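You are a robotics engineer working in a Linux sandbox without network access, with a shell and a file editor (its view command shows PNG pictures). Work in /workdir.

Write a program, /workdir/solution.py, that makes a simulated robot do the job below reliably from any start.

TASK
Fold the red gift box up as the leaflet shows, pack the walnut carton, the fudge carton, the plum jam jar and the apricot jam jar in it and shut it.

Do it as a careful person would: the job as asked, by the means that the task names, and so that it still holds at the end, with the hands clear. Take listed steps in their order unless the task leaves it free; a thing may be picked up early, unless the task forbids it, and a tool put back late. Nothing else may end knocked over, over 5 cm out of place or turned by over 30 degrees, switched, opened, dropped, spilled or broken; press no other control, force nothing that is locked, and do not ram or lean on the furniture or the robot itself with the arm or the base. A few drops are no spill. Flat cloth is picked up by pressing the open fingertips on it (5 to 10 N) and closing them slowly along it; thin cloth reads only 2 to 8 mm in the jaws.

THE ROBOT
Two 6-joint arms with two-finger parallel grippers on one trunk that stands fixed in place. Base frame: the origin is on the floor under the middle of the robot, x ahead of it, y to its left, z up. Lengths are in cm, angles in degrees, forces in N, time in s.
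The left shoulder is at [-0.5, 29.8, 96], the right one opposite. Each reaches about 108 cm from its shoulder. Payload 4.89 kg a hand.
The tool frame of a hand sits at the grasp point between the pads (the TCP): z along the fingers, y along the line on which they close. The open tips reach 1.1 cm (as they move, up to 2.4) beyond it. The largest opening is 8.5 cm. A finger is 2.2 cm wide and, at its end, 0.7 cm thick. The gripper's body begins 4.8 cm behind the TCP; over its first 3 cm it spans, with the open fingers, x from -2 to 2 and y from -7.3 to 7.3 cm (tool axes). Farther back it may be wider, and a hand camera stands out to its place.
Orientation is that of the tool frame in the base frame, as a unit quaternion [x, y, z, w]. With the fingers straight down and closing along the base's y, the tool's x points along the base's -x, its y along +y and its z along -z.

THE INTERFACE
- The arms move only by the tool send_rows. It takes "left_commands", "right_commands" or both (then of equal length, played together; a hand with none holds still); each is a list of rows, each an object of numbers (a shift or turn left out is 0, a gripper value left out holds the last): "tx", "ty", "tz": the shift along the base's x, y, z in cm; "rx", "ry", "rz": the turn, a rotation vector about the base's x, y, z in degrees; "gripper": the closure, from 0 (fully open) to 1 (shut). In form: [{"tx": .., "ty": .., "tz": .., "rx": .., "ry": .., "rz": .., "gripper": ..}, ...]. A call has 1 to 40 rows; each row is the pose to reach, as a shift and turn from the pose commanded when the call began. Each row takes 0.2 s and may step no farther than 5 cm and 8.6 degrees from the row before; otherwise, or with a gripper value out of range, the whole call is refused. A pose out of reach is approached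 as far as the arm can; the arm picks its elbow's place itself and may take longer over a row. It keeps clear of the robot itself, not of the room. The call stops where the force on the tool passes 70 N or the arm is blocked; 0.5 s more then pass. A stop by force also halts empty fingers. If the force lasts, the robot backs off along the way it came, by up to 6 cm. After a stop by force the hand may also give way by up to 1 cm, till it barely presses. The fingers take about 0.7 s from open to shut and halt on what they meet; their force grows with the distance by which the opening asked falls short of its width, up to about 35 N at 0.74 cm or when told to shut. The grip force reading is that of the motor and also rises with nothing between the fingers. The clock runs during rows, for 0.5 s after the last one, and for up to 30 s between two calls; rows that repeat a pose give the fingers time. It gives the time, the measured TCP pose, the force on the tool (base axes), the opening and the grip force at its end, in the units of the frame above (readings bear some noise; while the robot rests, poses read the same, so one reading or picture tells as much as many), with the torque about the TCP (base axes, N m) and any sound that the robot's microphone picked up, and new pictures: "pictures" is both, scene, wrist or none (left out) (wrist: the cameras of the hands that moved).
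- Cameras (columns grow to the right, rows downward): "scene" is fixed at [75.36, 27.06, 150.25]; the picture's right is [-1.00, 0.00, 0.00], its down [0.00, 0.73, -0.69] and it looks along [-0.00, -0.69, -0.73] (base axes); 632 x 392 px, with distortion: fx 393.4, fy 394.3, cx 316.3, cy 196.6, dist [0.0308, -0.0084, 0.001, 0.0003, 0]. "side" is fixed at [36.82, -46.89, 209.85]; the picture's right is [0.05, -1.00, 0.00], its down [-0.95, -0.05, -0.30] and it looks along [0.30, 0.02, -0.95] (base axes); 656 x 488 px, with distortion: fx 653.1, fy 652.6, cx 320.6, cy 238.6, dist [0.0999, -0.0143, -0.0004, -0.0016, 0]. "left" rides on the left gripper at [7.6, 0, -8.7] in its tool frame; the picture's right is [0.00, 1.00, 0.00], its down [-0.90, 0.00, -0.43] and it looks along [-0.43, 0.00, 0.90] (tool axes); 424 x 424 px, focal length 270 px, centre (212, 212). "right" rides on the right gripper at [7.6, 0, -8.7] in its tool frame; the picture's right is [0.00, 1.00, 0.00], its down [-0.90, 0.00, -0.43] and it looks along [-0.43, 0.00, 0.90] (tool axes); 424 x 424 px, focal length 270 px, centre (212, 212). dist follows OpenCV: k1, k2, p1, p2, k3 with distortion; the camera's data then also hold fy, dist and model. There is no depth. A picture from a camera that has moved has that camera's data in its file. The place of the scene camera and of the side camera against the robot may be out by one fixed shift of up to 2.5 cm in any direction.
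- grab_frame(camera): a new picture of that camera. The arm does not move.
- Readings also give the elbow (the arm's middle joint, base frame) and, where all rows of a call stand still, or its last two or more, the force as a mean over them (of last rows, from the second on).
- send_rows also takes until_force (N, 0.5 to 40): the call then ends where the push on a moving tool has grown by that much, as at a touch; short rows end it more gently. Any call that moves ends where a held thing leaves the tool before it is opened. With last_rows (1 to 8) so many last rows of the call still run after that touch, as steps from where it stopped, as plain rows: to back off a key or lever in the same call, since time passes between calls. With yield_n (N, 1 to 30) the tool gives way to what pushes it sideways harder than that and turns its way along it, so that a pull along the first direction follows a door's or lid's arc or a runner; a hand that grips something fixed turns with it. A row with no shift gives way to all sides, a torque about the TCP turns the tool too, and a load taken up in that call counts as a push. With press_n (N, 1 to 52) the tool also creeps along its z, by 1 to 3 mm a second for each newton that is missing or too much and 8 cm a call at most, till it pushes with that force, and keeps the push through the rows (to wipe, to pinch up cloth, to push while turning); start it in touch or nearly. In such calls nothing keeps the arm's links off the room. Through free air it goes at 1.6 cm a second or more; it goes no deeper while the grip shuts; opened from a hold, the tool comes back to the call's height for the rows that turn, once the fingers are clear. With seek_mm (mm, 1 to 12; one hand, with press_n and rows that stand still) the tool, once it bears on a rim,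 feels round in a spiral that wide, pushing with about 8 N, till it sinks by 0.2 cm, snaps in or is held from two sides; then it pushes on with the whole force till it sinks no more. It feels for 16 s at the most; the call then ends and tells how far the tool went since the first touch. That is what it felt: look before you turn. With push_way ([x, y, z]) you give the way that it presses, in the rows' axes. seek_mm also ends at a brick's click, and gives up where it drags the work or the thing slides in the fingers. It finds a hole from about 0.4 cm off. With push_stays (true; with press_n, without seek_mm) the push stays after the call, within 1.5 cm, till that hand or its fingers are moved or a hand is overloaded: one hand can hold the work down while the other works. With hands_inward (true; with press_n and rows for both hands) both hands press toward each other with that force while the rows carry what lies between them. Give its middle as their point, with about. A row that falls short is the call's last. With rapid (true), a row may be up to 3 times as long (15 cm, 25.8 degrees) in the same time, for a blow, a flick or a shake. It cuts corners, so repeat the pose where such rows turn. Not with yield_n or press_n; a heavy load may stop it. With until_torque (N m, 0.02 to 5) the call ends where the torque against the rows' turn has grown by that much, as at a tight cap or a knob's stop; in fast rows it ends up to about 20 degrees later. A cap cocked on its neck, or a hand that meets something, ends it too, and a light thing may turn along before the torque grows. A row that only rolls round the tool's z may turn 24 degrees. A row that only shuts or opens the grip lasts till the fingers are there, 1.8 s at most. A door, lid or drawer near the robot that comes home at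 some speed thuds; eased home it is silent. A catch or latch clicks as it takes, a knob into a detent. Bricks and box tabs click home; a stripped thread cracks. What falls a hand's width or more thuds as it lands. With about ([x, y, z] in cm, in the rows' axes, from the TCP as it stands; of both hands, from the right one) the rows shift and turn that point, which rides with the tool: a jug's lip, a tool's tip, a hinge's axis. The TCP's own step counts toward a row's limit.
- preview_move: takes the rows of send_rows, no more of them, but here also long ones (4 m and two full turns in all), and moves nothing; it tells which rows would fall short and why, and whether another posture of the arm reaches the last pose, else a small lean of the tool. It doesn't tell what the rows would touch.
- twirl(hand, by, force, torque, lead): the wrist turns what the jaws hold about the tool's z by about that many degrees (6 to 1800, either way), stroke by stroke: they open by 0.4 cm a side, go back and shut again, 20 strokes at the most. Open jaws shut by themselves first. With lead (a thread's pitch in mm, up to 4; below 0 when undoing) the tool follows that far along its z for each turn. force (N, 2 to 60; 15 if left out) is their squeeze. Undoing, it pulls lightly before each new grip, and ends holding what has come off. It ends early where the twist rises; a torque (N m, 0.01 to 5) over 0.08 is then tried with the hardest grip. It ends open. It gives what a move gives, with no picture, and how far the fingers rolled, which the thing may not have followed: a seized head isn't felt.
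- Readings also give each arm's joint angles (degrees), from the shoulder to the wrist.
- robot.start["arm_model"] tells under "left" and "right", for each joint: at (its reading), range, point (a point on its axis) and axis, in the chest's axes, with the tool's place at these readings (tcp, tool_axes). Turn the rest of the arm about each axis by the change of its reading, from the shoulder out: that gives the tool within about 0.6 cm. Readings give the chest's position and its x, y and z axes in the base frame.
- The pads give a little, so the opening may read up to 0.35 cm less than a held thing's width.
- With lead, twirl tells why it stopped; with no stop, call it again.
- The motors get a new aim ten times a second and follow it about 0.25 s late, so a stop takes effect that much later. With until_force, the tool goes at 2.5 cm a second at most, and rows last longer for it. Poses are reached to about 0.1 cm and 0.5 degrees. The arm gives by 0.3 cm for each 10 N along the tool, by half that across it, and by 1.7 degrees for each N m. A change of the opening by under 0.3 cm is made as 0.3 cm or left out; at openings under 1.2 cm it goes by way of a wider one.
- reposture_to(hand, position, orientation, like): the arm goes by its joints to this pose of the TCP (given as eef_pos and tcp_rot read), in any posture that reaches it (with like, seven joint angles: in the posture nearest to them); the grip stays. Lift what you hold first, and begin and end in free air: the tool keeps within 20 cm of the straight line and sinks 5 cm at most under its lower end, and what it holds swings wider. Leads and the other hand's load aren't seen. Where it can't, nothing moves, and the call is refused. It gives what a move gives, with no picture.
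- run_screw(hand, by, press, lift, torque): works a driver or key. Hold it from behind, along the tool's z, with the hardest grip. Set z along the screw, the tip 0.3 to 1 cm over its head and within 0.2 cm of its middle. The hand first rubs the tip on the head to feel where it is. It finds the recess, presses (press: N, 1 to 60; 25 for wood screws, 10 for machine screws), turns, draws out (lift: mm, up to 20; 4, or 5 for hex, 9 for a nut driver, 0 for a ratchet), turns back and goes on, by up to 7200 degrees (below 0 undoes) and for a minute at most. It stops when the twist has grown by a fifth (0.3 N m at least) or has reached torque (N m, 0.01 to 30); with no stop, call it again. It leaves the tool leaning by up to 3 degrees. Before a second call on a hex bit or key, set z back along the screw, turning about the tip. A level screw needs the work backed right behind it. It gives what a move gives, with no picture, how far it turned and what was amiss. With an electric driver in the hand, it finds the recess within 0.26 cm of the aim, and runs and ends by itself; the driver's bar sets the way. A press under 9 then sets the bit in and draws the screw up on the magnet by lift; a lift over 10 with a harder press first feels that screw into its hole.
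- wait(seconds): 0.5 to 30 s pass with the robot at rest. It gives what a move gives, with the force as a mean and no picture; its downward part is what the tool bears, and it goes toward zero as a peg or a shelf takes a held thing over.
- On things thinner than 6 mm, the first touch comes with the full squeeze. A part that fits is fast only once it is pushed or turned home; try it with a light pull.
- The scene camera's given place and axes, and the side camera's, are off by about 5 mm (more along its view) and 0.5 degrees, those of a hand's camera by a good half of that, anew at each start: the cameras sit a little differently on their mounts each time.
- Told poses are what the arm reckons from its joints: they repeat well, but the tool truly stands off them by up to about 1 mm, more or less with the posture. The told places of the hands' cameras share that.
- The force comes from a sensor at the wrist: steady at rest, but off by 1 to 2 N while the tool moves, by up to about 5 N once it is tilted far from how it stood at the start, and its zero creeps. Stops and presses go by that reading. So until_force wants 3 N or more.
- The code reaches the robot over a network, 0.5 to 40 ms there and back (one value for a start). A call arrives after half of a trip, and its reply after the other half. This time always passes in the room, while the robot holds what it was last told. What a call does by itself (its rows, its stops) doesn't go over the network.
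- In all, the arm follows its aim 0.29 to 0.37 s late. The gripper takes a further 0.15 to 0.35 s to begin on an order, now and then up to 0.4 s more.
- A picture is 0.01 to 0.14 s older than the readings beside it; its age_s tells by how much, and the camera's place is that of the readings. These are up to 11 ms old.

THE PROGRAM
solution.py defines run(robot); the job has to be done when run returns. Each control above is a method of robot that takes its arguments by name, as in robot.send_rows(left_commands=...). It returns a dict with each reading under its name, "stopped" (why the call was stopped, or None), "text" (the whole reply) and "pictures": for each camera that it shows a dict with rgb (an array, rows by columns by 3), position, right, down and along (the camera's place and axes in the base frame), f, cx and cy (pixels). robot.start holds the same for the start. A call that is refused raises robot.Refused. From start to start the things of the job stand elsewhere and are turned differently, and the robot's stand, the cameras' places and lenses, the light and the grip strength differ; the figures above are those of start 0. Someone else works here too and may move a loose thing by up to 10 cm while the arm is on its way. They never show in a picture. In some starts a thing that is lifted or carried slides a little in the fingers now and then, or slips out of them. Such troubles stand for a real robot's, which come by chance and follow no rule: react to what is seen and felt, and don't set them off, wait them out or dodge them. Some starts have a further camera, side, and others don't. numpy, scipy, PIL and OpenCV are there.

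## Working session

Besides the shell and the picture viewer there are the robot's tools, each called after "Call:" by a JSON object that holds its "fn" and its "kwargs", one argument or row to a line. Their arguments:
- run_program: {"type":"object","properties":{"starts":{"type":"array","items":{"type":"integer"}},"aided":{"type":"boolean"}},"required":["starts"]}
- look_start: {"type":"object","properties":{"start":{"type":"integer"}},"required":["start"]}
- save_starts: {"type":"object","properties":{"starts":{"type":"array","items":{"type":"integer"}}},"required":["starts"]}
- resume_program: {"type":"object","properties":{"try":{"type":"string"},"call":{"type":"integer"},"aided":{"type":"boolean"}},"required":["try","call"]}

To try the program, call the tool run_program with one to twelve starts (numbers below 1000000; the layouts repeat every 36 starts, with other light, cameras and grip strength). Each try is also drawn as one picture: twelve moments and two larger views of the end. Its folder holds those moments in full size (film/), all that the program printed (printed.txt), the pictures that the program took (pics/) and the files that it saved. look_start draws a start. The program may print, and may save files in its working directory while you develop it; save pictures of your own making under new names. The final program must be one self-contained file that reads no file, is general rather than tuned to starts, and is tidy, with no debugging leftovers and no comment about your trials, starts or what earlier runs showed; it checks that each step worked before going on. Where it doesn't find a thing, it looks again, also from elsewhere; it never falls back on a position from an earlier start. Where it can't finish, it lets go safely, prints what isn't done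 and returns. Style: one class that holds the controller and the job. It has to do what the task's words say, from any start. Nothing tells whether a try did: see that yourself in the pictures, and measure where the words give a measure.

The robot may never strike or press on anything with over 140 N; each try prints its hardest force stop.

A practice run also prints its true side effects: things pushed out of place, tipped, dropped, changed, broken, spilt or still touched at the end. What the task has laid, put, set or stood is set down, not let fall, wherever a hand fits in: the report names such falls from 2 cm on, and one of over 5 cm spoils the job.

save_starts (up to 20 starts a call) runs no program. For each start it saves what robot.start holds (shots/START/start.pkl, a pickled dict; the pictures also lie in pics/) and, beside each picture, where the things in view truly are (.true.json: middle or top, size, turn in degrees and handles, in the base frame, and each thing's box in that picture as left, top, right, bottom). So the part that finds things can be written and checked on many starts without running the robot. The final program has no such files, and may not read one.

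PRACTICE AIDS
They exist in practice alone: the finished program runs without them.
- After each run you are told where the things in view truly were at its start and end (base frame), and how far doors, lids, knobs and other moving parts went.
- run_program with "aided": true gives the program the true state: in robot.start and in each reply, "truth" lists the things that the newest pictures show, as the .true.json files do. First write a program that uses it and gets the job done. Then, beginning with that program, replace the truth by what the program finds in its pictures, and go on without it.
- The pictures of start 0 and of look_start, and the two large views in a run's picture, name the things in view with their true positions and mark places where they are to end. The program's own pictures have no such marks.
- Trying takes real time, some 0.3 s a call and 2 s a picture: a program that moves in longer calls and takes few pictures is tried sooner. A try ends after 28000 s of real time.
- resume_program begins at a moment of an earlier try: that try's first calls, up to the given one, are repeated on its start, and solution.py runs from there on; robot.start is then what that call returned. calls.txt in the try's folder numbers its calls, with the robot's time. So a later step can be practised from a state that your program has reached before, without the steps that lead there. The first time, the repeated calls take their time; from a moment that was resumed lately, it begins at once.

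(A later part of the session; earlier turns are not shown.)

View /workdir/view/end_094.png

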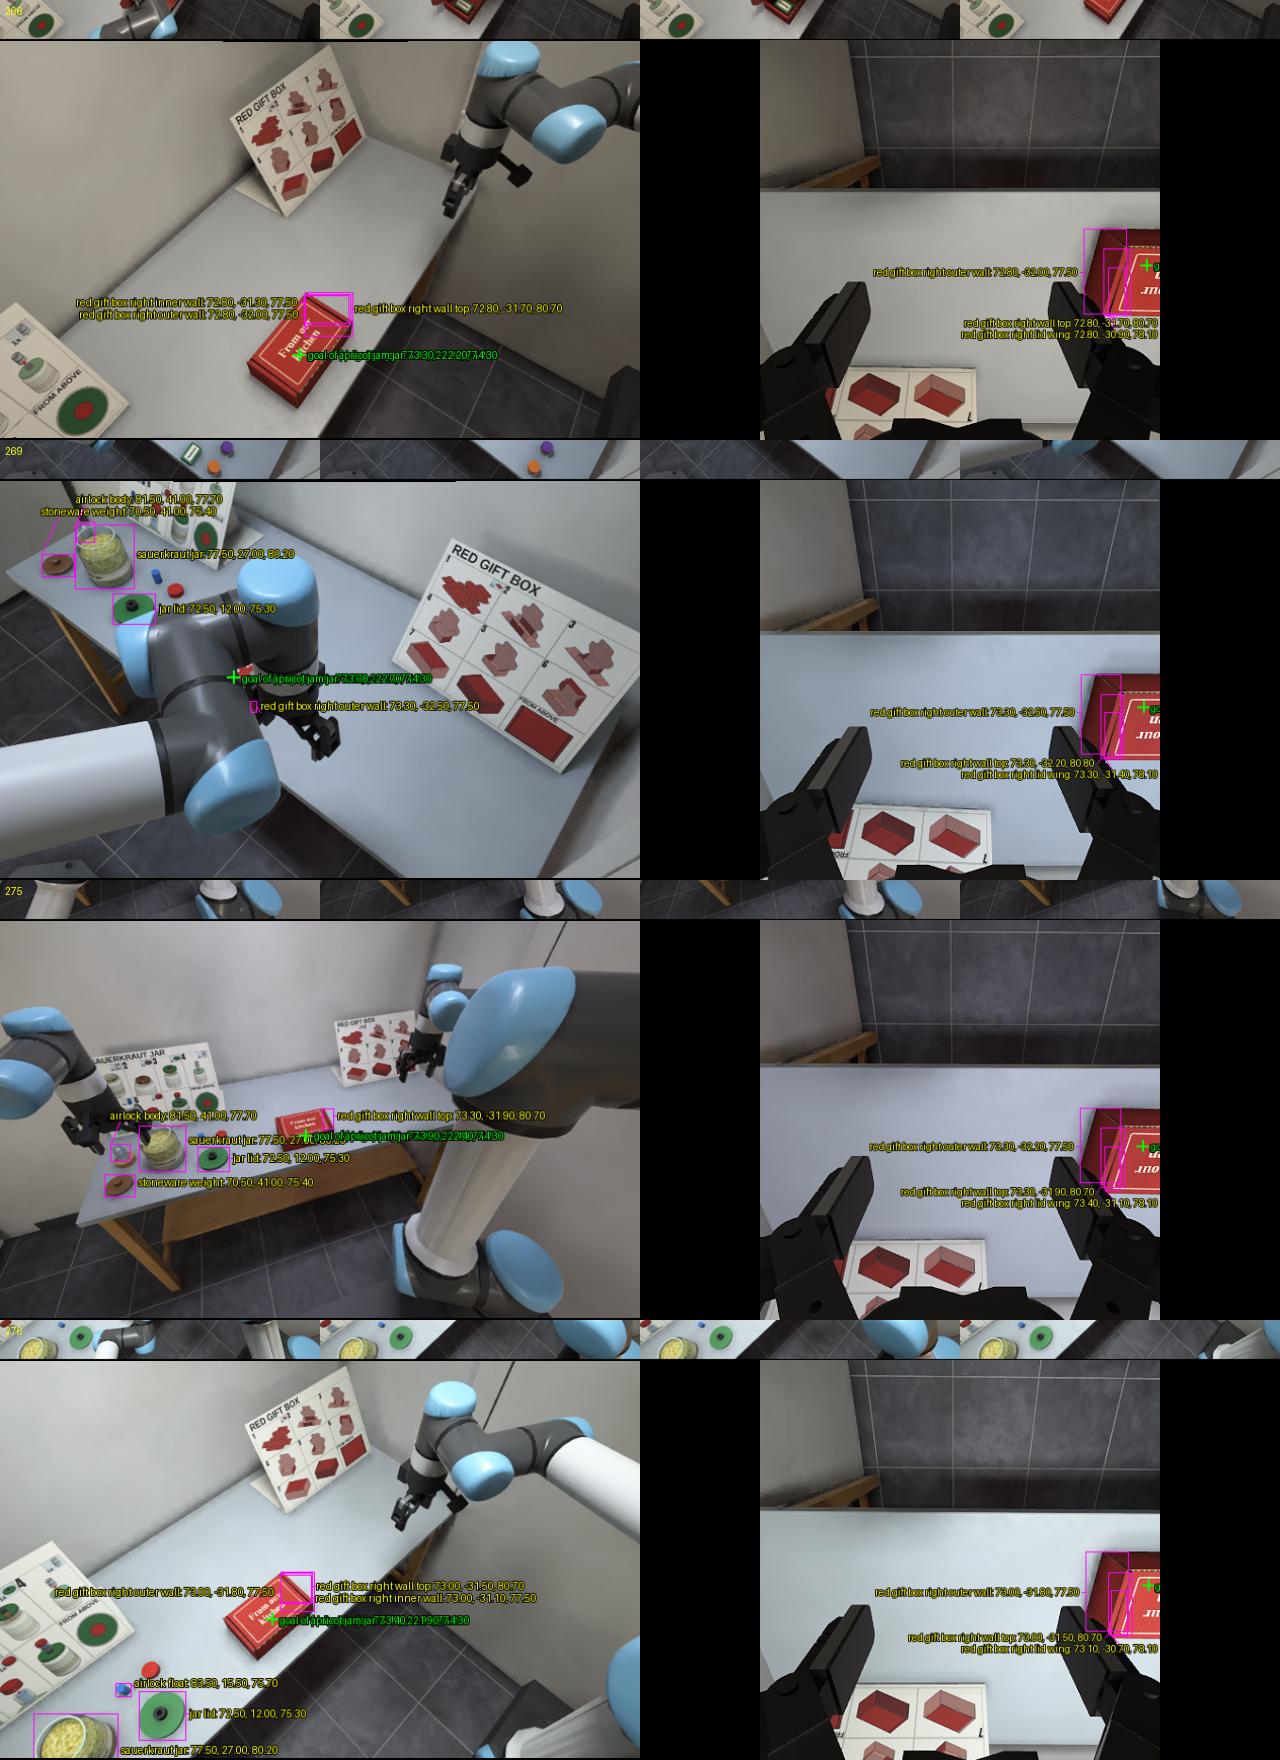

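```bash
cd /workdir && cmp solution.py dev/final_093.py && cmp solution.py runs/094_start277/solution.py && echo "same as the file that ran"; grep -n -E "open\(|pickle|truth|import |print\(|#" solution.py | cut -c1-150 | grep -v -- "-----"; grep -c "^class " solution.py; awk 'length>120' solution.py | wc -l
python3 - <<'E'
import re
for s in [255,258]+list(range(266,278)):
    d=f'runs/{"093" if s<266 else "094"}_start{s}'
    L=[l.split() for l in open(d+'/calls.txt')]
    code=''.join({'send_rows':'.','grab_frame':'G','preview_move':'p','wait':'w'}.get(l[3],'?') for l in L)
    w=[i for i,c in enumerate(code) if c=='w']
    seg=code[w[-3]:w[-2]]
    seg=re.sub(r'\.+',lambda m:str(len(m.group())),seg)
    first=re.sub(r'\.+',lambda m:str(len(m.group())),code[:w[1]])
    print(s,len(w),'|',first[-95:],'|',seg[seg.index('p')-3:])
E
```

```text
same as the file that ran
6:import math
7:import re
9:import cv2
10:import numpy as np
11:from scipy.optimize import least_squares
12:from scipy.spatial.transform import Rotation
24:TIP = 2.42                                  # the shut fingertips beyond the TCP
25:FINGER = 1.1                                # half a finger's width
26:STIFFNESS = np.array([66.0, 66.0, 33.0])    # of the arm along the tool's axes, N per cm
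27:CAMERA_AT = np.array([7.6, 0.0, -8.7])      # a hand's camera in its tool frame
33:WORK_PLACE = dict(x=68.0, y=-23.0, yaw=0.0)  # where both arms reach all of the blank
34:TRAY_PLACE = dict(x=73.0, y=-22.0, yaw=0.0)  # where both have room in front of the lid
36:SHELF = [np.array([x, y], float) for y in (-78, -69) for x in (65, 74, 83)]  # spots for goods that are in the way
38:# Sights that cover the table: the camera's place, the point it looks at and its roll.
47:# Where the hands' cameras go, from the middle of the box, to see its flaps.
51:IN_SIGHT = ((66, -28, TABLE), (74, -14, TABLE))  # how far they can follow the box
118:# name -> (range of hues, least saturations to try, size, height at which the colour begins)
126:CARTON_V = 5.2  # the cartons lie on either side of the jars, with a gap at the wall for the lid's wing
1120:            inward = self.box_axes() @ Y * side * 2.5 * (CARTON_V - now)  # the box comes along for a part of it
1294:                print(f'Stopped: {error}. Not done: {", ".join(name for name, _ in steps[index:])}.')
1296:        print('The gift box is folded, packed and shut.')
1
0
255 11 | 2G2G1G1G1G1Gp2G8p3G8pp3G17G8G14w10GG8 | GG1p2p2G17G2p2p2G17G2p2p2G15G2p2p2G13G7
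258 11 | 2G2G1G1G1G1Gp2G8p3G8p3G17G13w10GG8 | GG1p2p2G17G2p2p2G17G2p2p2G13G2p2p2G13G7
266 11 | 2G2G1G1G1G1Gp2G8p3G8p3G17G15w10GG8 | GG1p2p2G17G2p2p2G17G2p2p2G13G2p2p2G13G7
267 11 | 2G2G1G1G1G1Gp2G8p3G8p3G17G8G12w10GG8 | GG1p2p2G17G2p2p2G17G2p2p2G13G2p2p2G13G7
268 11 | 2G2G1G1G1G1Gp2G8p3G17G8G12w10GG10 | GG1p2p2G17G2p2p2G17G2p2p2G13G2p2p2G13G7
269 11 | 2G2G1G1G1G1Gp2G8p3G8p3G17G8G13w10GG8 | GG1p2p2G17G2p2p2G4pp3Gp3G17G4p2p2G13G2p2p2G13G7
270 11 | 2G2G1G1G1G1Gp2G8p3G17G12w10GG8 | GG1p2p2G17G2p2p2G17G2p2p2G15G2p2p2G13G7
271 11 | 2G2G1G1G1G1Gp2G8p3G8pp3G17G23GG13w10GG8 | GG1p2p2G17G2p2p2G17G2p2p2G13G2p2p2G13G7
272 11 | 2G2G1G1G1G1Gp2G8p3G8p3G17G22GG13w10GG8 | GG1p2p2G17G2p2p2G17G2p2p2G13G2p2p4G13G7
273 11 | 2G2G1G1G1G1Gp2G8p3G8p3G18G13w10GG8 | GG1p2p2G17G2p2p2G17G2p2p2G13G2p2p2G13G7
274 11 | 2G2G1G1G1G1Gp2G4p3Gp2G8p3G8p3G17G8G13w12GG8 | GG1p2p2G17G1G1G2p2p2G17G2p2p2G13G2p2p2G13G1G6
275 11 | 2G2G1G1G1G1Gp2G8p5G17G8G14w10GG8 | GG1p2p2G19G2p2p4G17G2p2p2G13G2p2p2G15G7
276 11 | 2G2G1G1G1G1Gp2G8p3G8pp3G17G12w10GG8 | GG1p2p2G17G2p2p2G17G2p2p2G13G2p2p2G14GG3p2p2G2G1G1Gp2G13G7
277 11 | 2G2G1G1G1G1Gp2G8p5G9p3G19G14w10GG8 | GG1p2p2G17G2p2p4G17G2p2p2G15G2p2p2G15G7
```

```bash
cd /workdir && ls runs/094_start276/pics | grep png | tr '\n' ' '; echo; ls runs/094_start269/pics | grep png | tr '\n' ' '; echo; ls runs/094_start274/pics | grep png | tr '\n' ' '; echo; grep -n grab runs/094_start276/calls.txt | tail -18 | tr '\n' ';'
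```

```text
000_left.png 000_right.png 000_scene.png 000_side.png 003_left.png 007_right.png 009_right.png 012_right.png 014_right.png 017_right.png 022_right.png 038_right.png 056_right.png 079_right.png 108_left.png 109_right.png 128_left.png 129_right.png 153_left.png 154_right.png 181_left.png 182_right.png 203_left.png 204_right.png 229_left.png 230_right.png 255_left.png 256_right.png 275_left.png 276_right.png 295_left.png 296_right.png 317_left.png 318_right.png 338_left.png 339_right.png 356_right.png 373_left.png 400_left.png 401_right.png 414_left.png 415_right.png 423_right.png 442_right.png 451_right.png 470_right.png 479_right.png 494_right.png 503_right.png 519_left.png 520_right.png 530_right.png 533_right.png 535_right.png 537_right.png 541_right.png 556_right.png 567_left.png 568_right.png 586_left.png 587_right.png 611_left.png 612_right.png 
000_left.png 000_right.png 000_scene.png 000_side.png 003_left.png 007_right.png 009_right.png 012_right.png 014_right.png 017_right.png 022_right.png 038_right.png 055_right.png 078_right.png 089_right.png 119_left.png 120_right.png 138_left.png 139_right.png 168_left.png 169_right.png 195_left.png 196_right.png 214_left.png 215_right.png 239_left.png 240_right.png 266_left.png 267_right.png 287_left.png 288_right.png 308_left.png 309_right.png 333_left.png 334_right.png 358_left.png 359_right.png 376_right.png 397_left.png 424_left.png 425_right.png 437_left.png 438_right.png 447_right.png 465_right.png 475_right.png 485_right.png 490_right.png 509_right.png 520_right.png 535_right.png 544_right.png 559_right.png 570_left.png 571_right.png 591_left.png 592_right.png 615_left.png 616_right.png 
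000_left.png 000_right.png 000_scene.png 000_side.png 003_left.png 007_right.png 009_right.png 012_right.png 014_right.png 017_right.png 022_right.png 032_right.png 037_right.png 054_right.png 071_right.png 094_right.png 105_right.png 136_left.png 137_right.png 155_left.png 156_right.png 181_left.png 182_right.png 209_left.png 210_right.png 236_left.png 237_right.png 262_left.png 263_right.png 290_left.png 291_right.png 309_left.png 310_right.png 328_left.png 329_right.png 352_left.png 353_right.png 376_left.png 377_right.png 394_right.png 413_left.png 438_left.png 439_right.png 451_left.png 452_right.png 461_right.png 480_right.png 482_right.png 484_right.png 493_right.png 512_right.png 521_right.png 535_right.png 545_right.png 559_right.png 561_right.png 572_left.png 573_right.png 591_left.png 592_right.png 614_left.png 615_right.png 
419:419 771.6 s grab_frame;428:428 781.4 s grab_frame;442:442 807.5 s grab_frame;451:451 817.4 s grab_frame;466:466 840.7 s grab_frame;467:467 840.8 s grab_frame;477:477 853.4 s grab_frame;480:480 856.5 s grab_frame;482:482 858.4 s grab_frame;484:484 861.4 s grab_frame;488:488 865.5 s grab_frame;502:502 889.0 s grab_frame;513:513 911.6 s grab_frame;514:514 911.7 s grab_frame;531:531 953.2 s grab_frame;532:532 953.2 s grab_frame;555:555 1011.2 s grab_frame;556:556 1011.3 s grab_frame;
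```

```bash
cd /workdir && python3 - <<'E'
from PIL import Image, ImageDraw
S=[(276,['503_right','519_left','520_right','530_right','541_right']),(269,['465_right','475_right','485_right','490_right','509_right']),(274,['017_right','022_right','032_right','037_right','054_right'])]
o=Image.new('RGB',(5*300,3*300))
for j,(s,ps) in enumerate(S):
    for i,p in enumerate(ps):
        im=Image.open(f'runs/094_start{s}/pics/{p}.png').convert('RGB').resize((300,300)); ImageDraw.Draw(im).text((4,4),f'{s} {p}',fill=(255,255,0)); o.paste(im,(i*300,j*300))
o.save('view/re_094.png')
E
```

```text
(no output)
```

View /workdir/view/re_094.png

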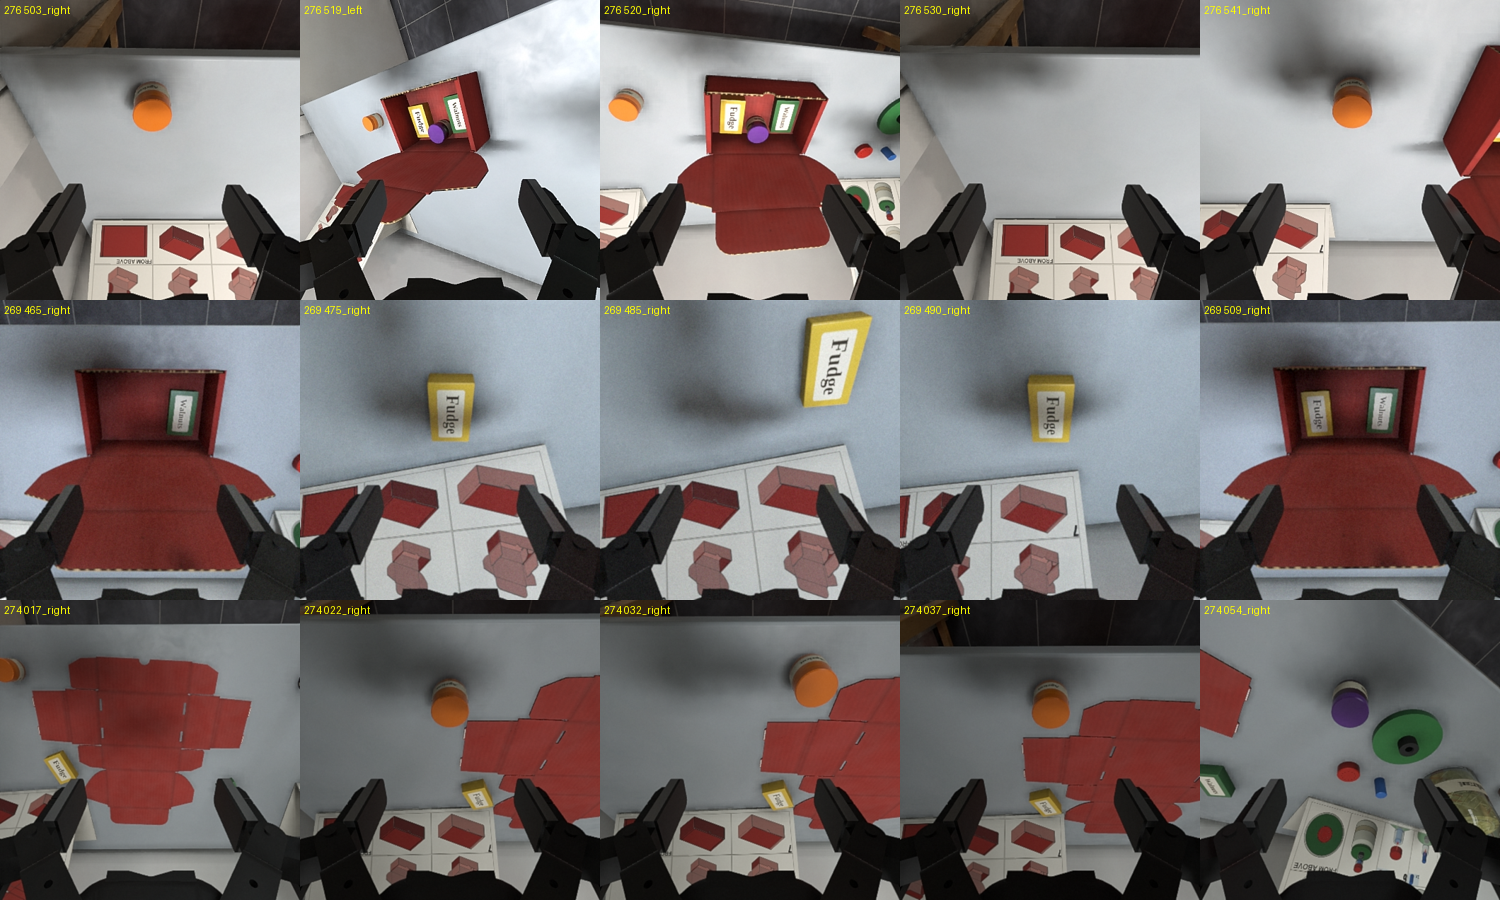

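```bash
cd /workdir; sed -n 451,460p runs/094_start276/calls.txt; cat > solution.py <<'E'
def run(robot):
    s = robot.start
    print(s['stopped'], s['right_eef_pos'], s['right_finger_gap'])
    print([l for l in s['text'].split('\n') if 'heard' in l or 'stopped' in l])
E
```

```text
451 817.4 s grab_frame
452 818.8 s send_rows
453 820.9 s send_rows
454 822.3 s send_rows
455 826.4 s send_rows
456 827.3 s send_rows
457 828.4 s send_rows
458 829.5 s send_rows
459 830.7 s send_rows
460 831.8 s send_rows
```

Call:
{"fn": "resume_program", "kwargs": {
  "try": "094_start276",
  "call": 455
}}

```text
start 276: the program ran to its end; ended at 826 s after 0 calls; force stops 0; side effects: none; picture: runs/095_start276/film.png
truly, at the start (base frame, cm): red gift box middle [74.3, -27.7, 74.1], turned -82.0 degrees; walnut carton middle [98.3, -7.6, 75.1], turned -103.0 degrees; red gift box inside top [74.7, -27.6, 74.3], turned -82.0 degrees; fudge carton middle [84.5, -58.4, 75.1], turned -69.0 degrees; plum jam jar middle [80.0, 1.0, 76.0], turned -66.0 degrees; apricot jam jar middle [68.1, -57.3, 76.0], turned -72.0 degrees; jar lid middle [72.5, 12.0, 75.3], turned 0.0 degrees; red gift box right front ear middle [66.7, -41.1, 74.1], turned to -0.0 degrees (shut 90.0, open 0.0); red gift box left inner wall middle [71.6, -7.5, 74.1], turned to 0.0 degrees (shut 90.0, open 0.0); red gift box left wall top middle [72.1, -11.0, 74.1], turned to 0.0 degrees (shut 90.0, open 0.0); red gift box left front ear middle [63.4, -16.8, 74.1], turned to -0.0 degrees (shut 90.0, open 0.0); red gift box right inner wall middle [77.0, -47.9, 74.1], turned to 0.0 degrees (shut 90.0, open 0.0); red gift box right wall top middle [76.5, -44.3, 74.1], turned to 0.0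 degrees (shut 90.0, open 0.0); sauerkraut jar middle [77.5, 27.0, 80.2], turned -90.0 degrees; red gift box left outer wall middle [72.6, -14.7, 74.1], turned to 0.0 degrees (shut 90.0, open 0.0); red gift box right outer wall middle [76.1, -40.7, 74.1], turned to 0.0 degrees (shut 90.0, open 0.0)
truly, at the end (base frame, cm): red gift box middle [72.6, -21.9, 74.1], turned -90.0 degrees; walnut carton middle [73.0, -16.7, 75.4], turned -89.0 degrees; red gift box inside top [73.0, -21.9, 74.3], turned -90.0 degrees; fudge carton middle [73.5, -27.1, 75.4], turned -91.0 degrees; plum jam jar middle [76.0, -21.9, 76.3], turned -100.0 degrees; apricot jam jar middle [71.8, -45.0, 76.0], turned -86.0 degrees; red gift box right wall top middle [72.7, -31.4, 80.7], turned to 91.4 degrees (shut 90.0, open 0.0); red gift box right outer wall middle [72.7, -31.7, 77.5], turned to 89.6 degrees (shut 90.0, open 0.0); red gift box right front ear middle [69.2, -31.4, 77.4], turned to 89.5 degrees (shut 90.0, open 0.0); red gift box right inner wall middle [72.7, -31.0, 77.5], turned to 88.0 degrees (shut 90.0, open 0.0); red gift box right back ear middle [76.1, -31.4, 77.4], turned to 89.5 degrees (shut 90.0, open 0.0); red gift box right lid wing middle [79.1, -33.0, 86.8], turned to 0.0 degrees (shut 90.0, open 0.0); red gift box front wall middle [66.4, -21.9, 77.4], turned to 89.2 degrees (shut 90.0, open 0.0); red gift box back wall middle [78.8, -21.9, 77.5], turned to 89.1 degrees (shut 90.0, open 0.0); red gift box lid middle [79.1, -21.9, 86.7], turned to -0.8 degrees (shut 90.0, open 0.0); red gift box tuck flap middle [79.3, -21.9, 95.7], turned to -0.0 degrees (shut 90.0, open 0.0)
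truly, parts that move: red gift box right front ear turns from 90 (shut) to 0 (open) degrees: -0 at the start, -0 to 111.6 on the way, 89.5 at the end; red gift box left inner wall turns from 90 (shut) to 0 (open) degrees: 0 at the start, 0 to 109 on the way, 87.9 at the end; red gift box left wall top turns from 90 (shut) to 0 (open) degrees: 0 at the start, -0.1 to 99.4 on the way, 91.5 at the end; red gift box left front ear turns from 90 (shut) to 0 (open) degrees: -0 at the start, -0 to 114.8 on the way, 89.5 at the end; red gift box right inner wall turns from 90 (shut) to 0 (open) degrees: 0 at the start, 0 to 106.8 on the way, 88 at the end; red gift box right wall top turns from 90 (shut) to 0 (open) degrees: 0 at the start, -0.1 to 99.3 on the way, 91.4 at the end; red gift box left outer wall turns from 90 (shut) to 0 (open) degrees: 0 at the start, -0.1 to 106 on the way, 89.6 at the end; red gift box right outer wall turns from 90 (shut) to 0 (open) degrees: 0 at the start, -0.1 to 103.1 on the way, 89.6 at the end
stopped in row 17 (right hand): the held thing left the tool; the commanded pose is now the measured one [70.22, -44.37, 80.72] 0.0
['stopped in row 17 (right hand): the held thing left the tool; the commanded pose is now the measured one']
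```

```bash
cd /workdir && cp dev/final_093.py solution.py && cmp solution.py runs/094_start277/solution.py && python3 -c "import ast;ast.parse(open('solution.py').read());print('restored; identical to the tested file')"; tail -5 solution.py
```

```text
restored; identical to the tested file
        print('The gift box is folded, packed and shut.')


def run(robot):
    GiftBoxPacker(robot).run()
```

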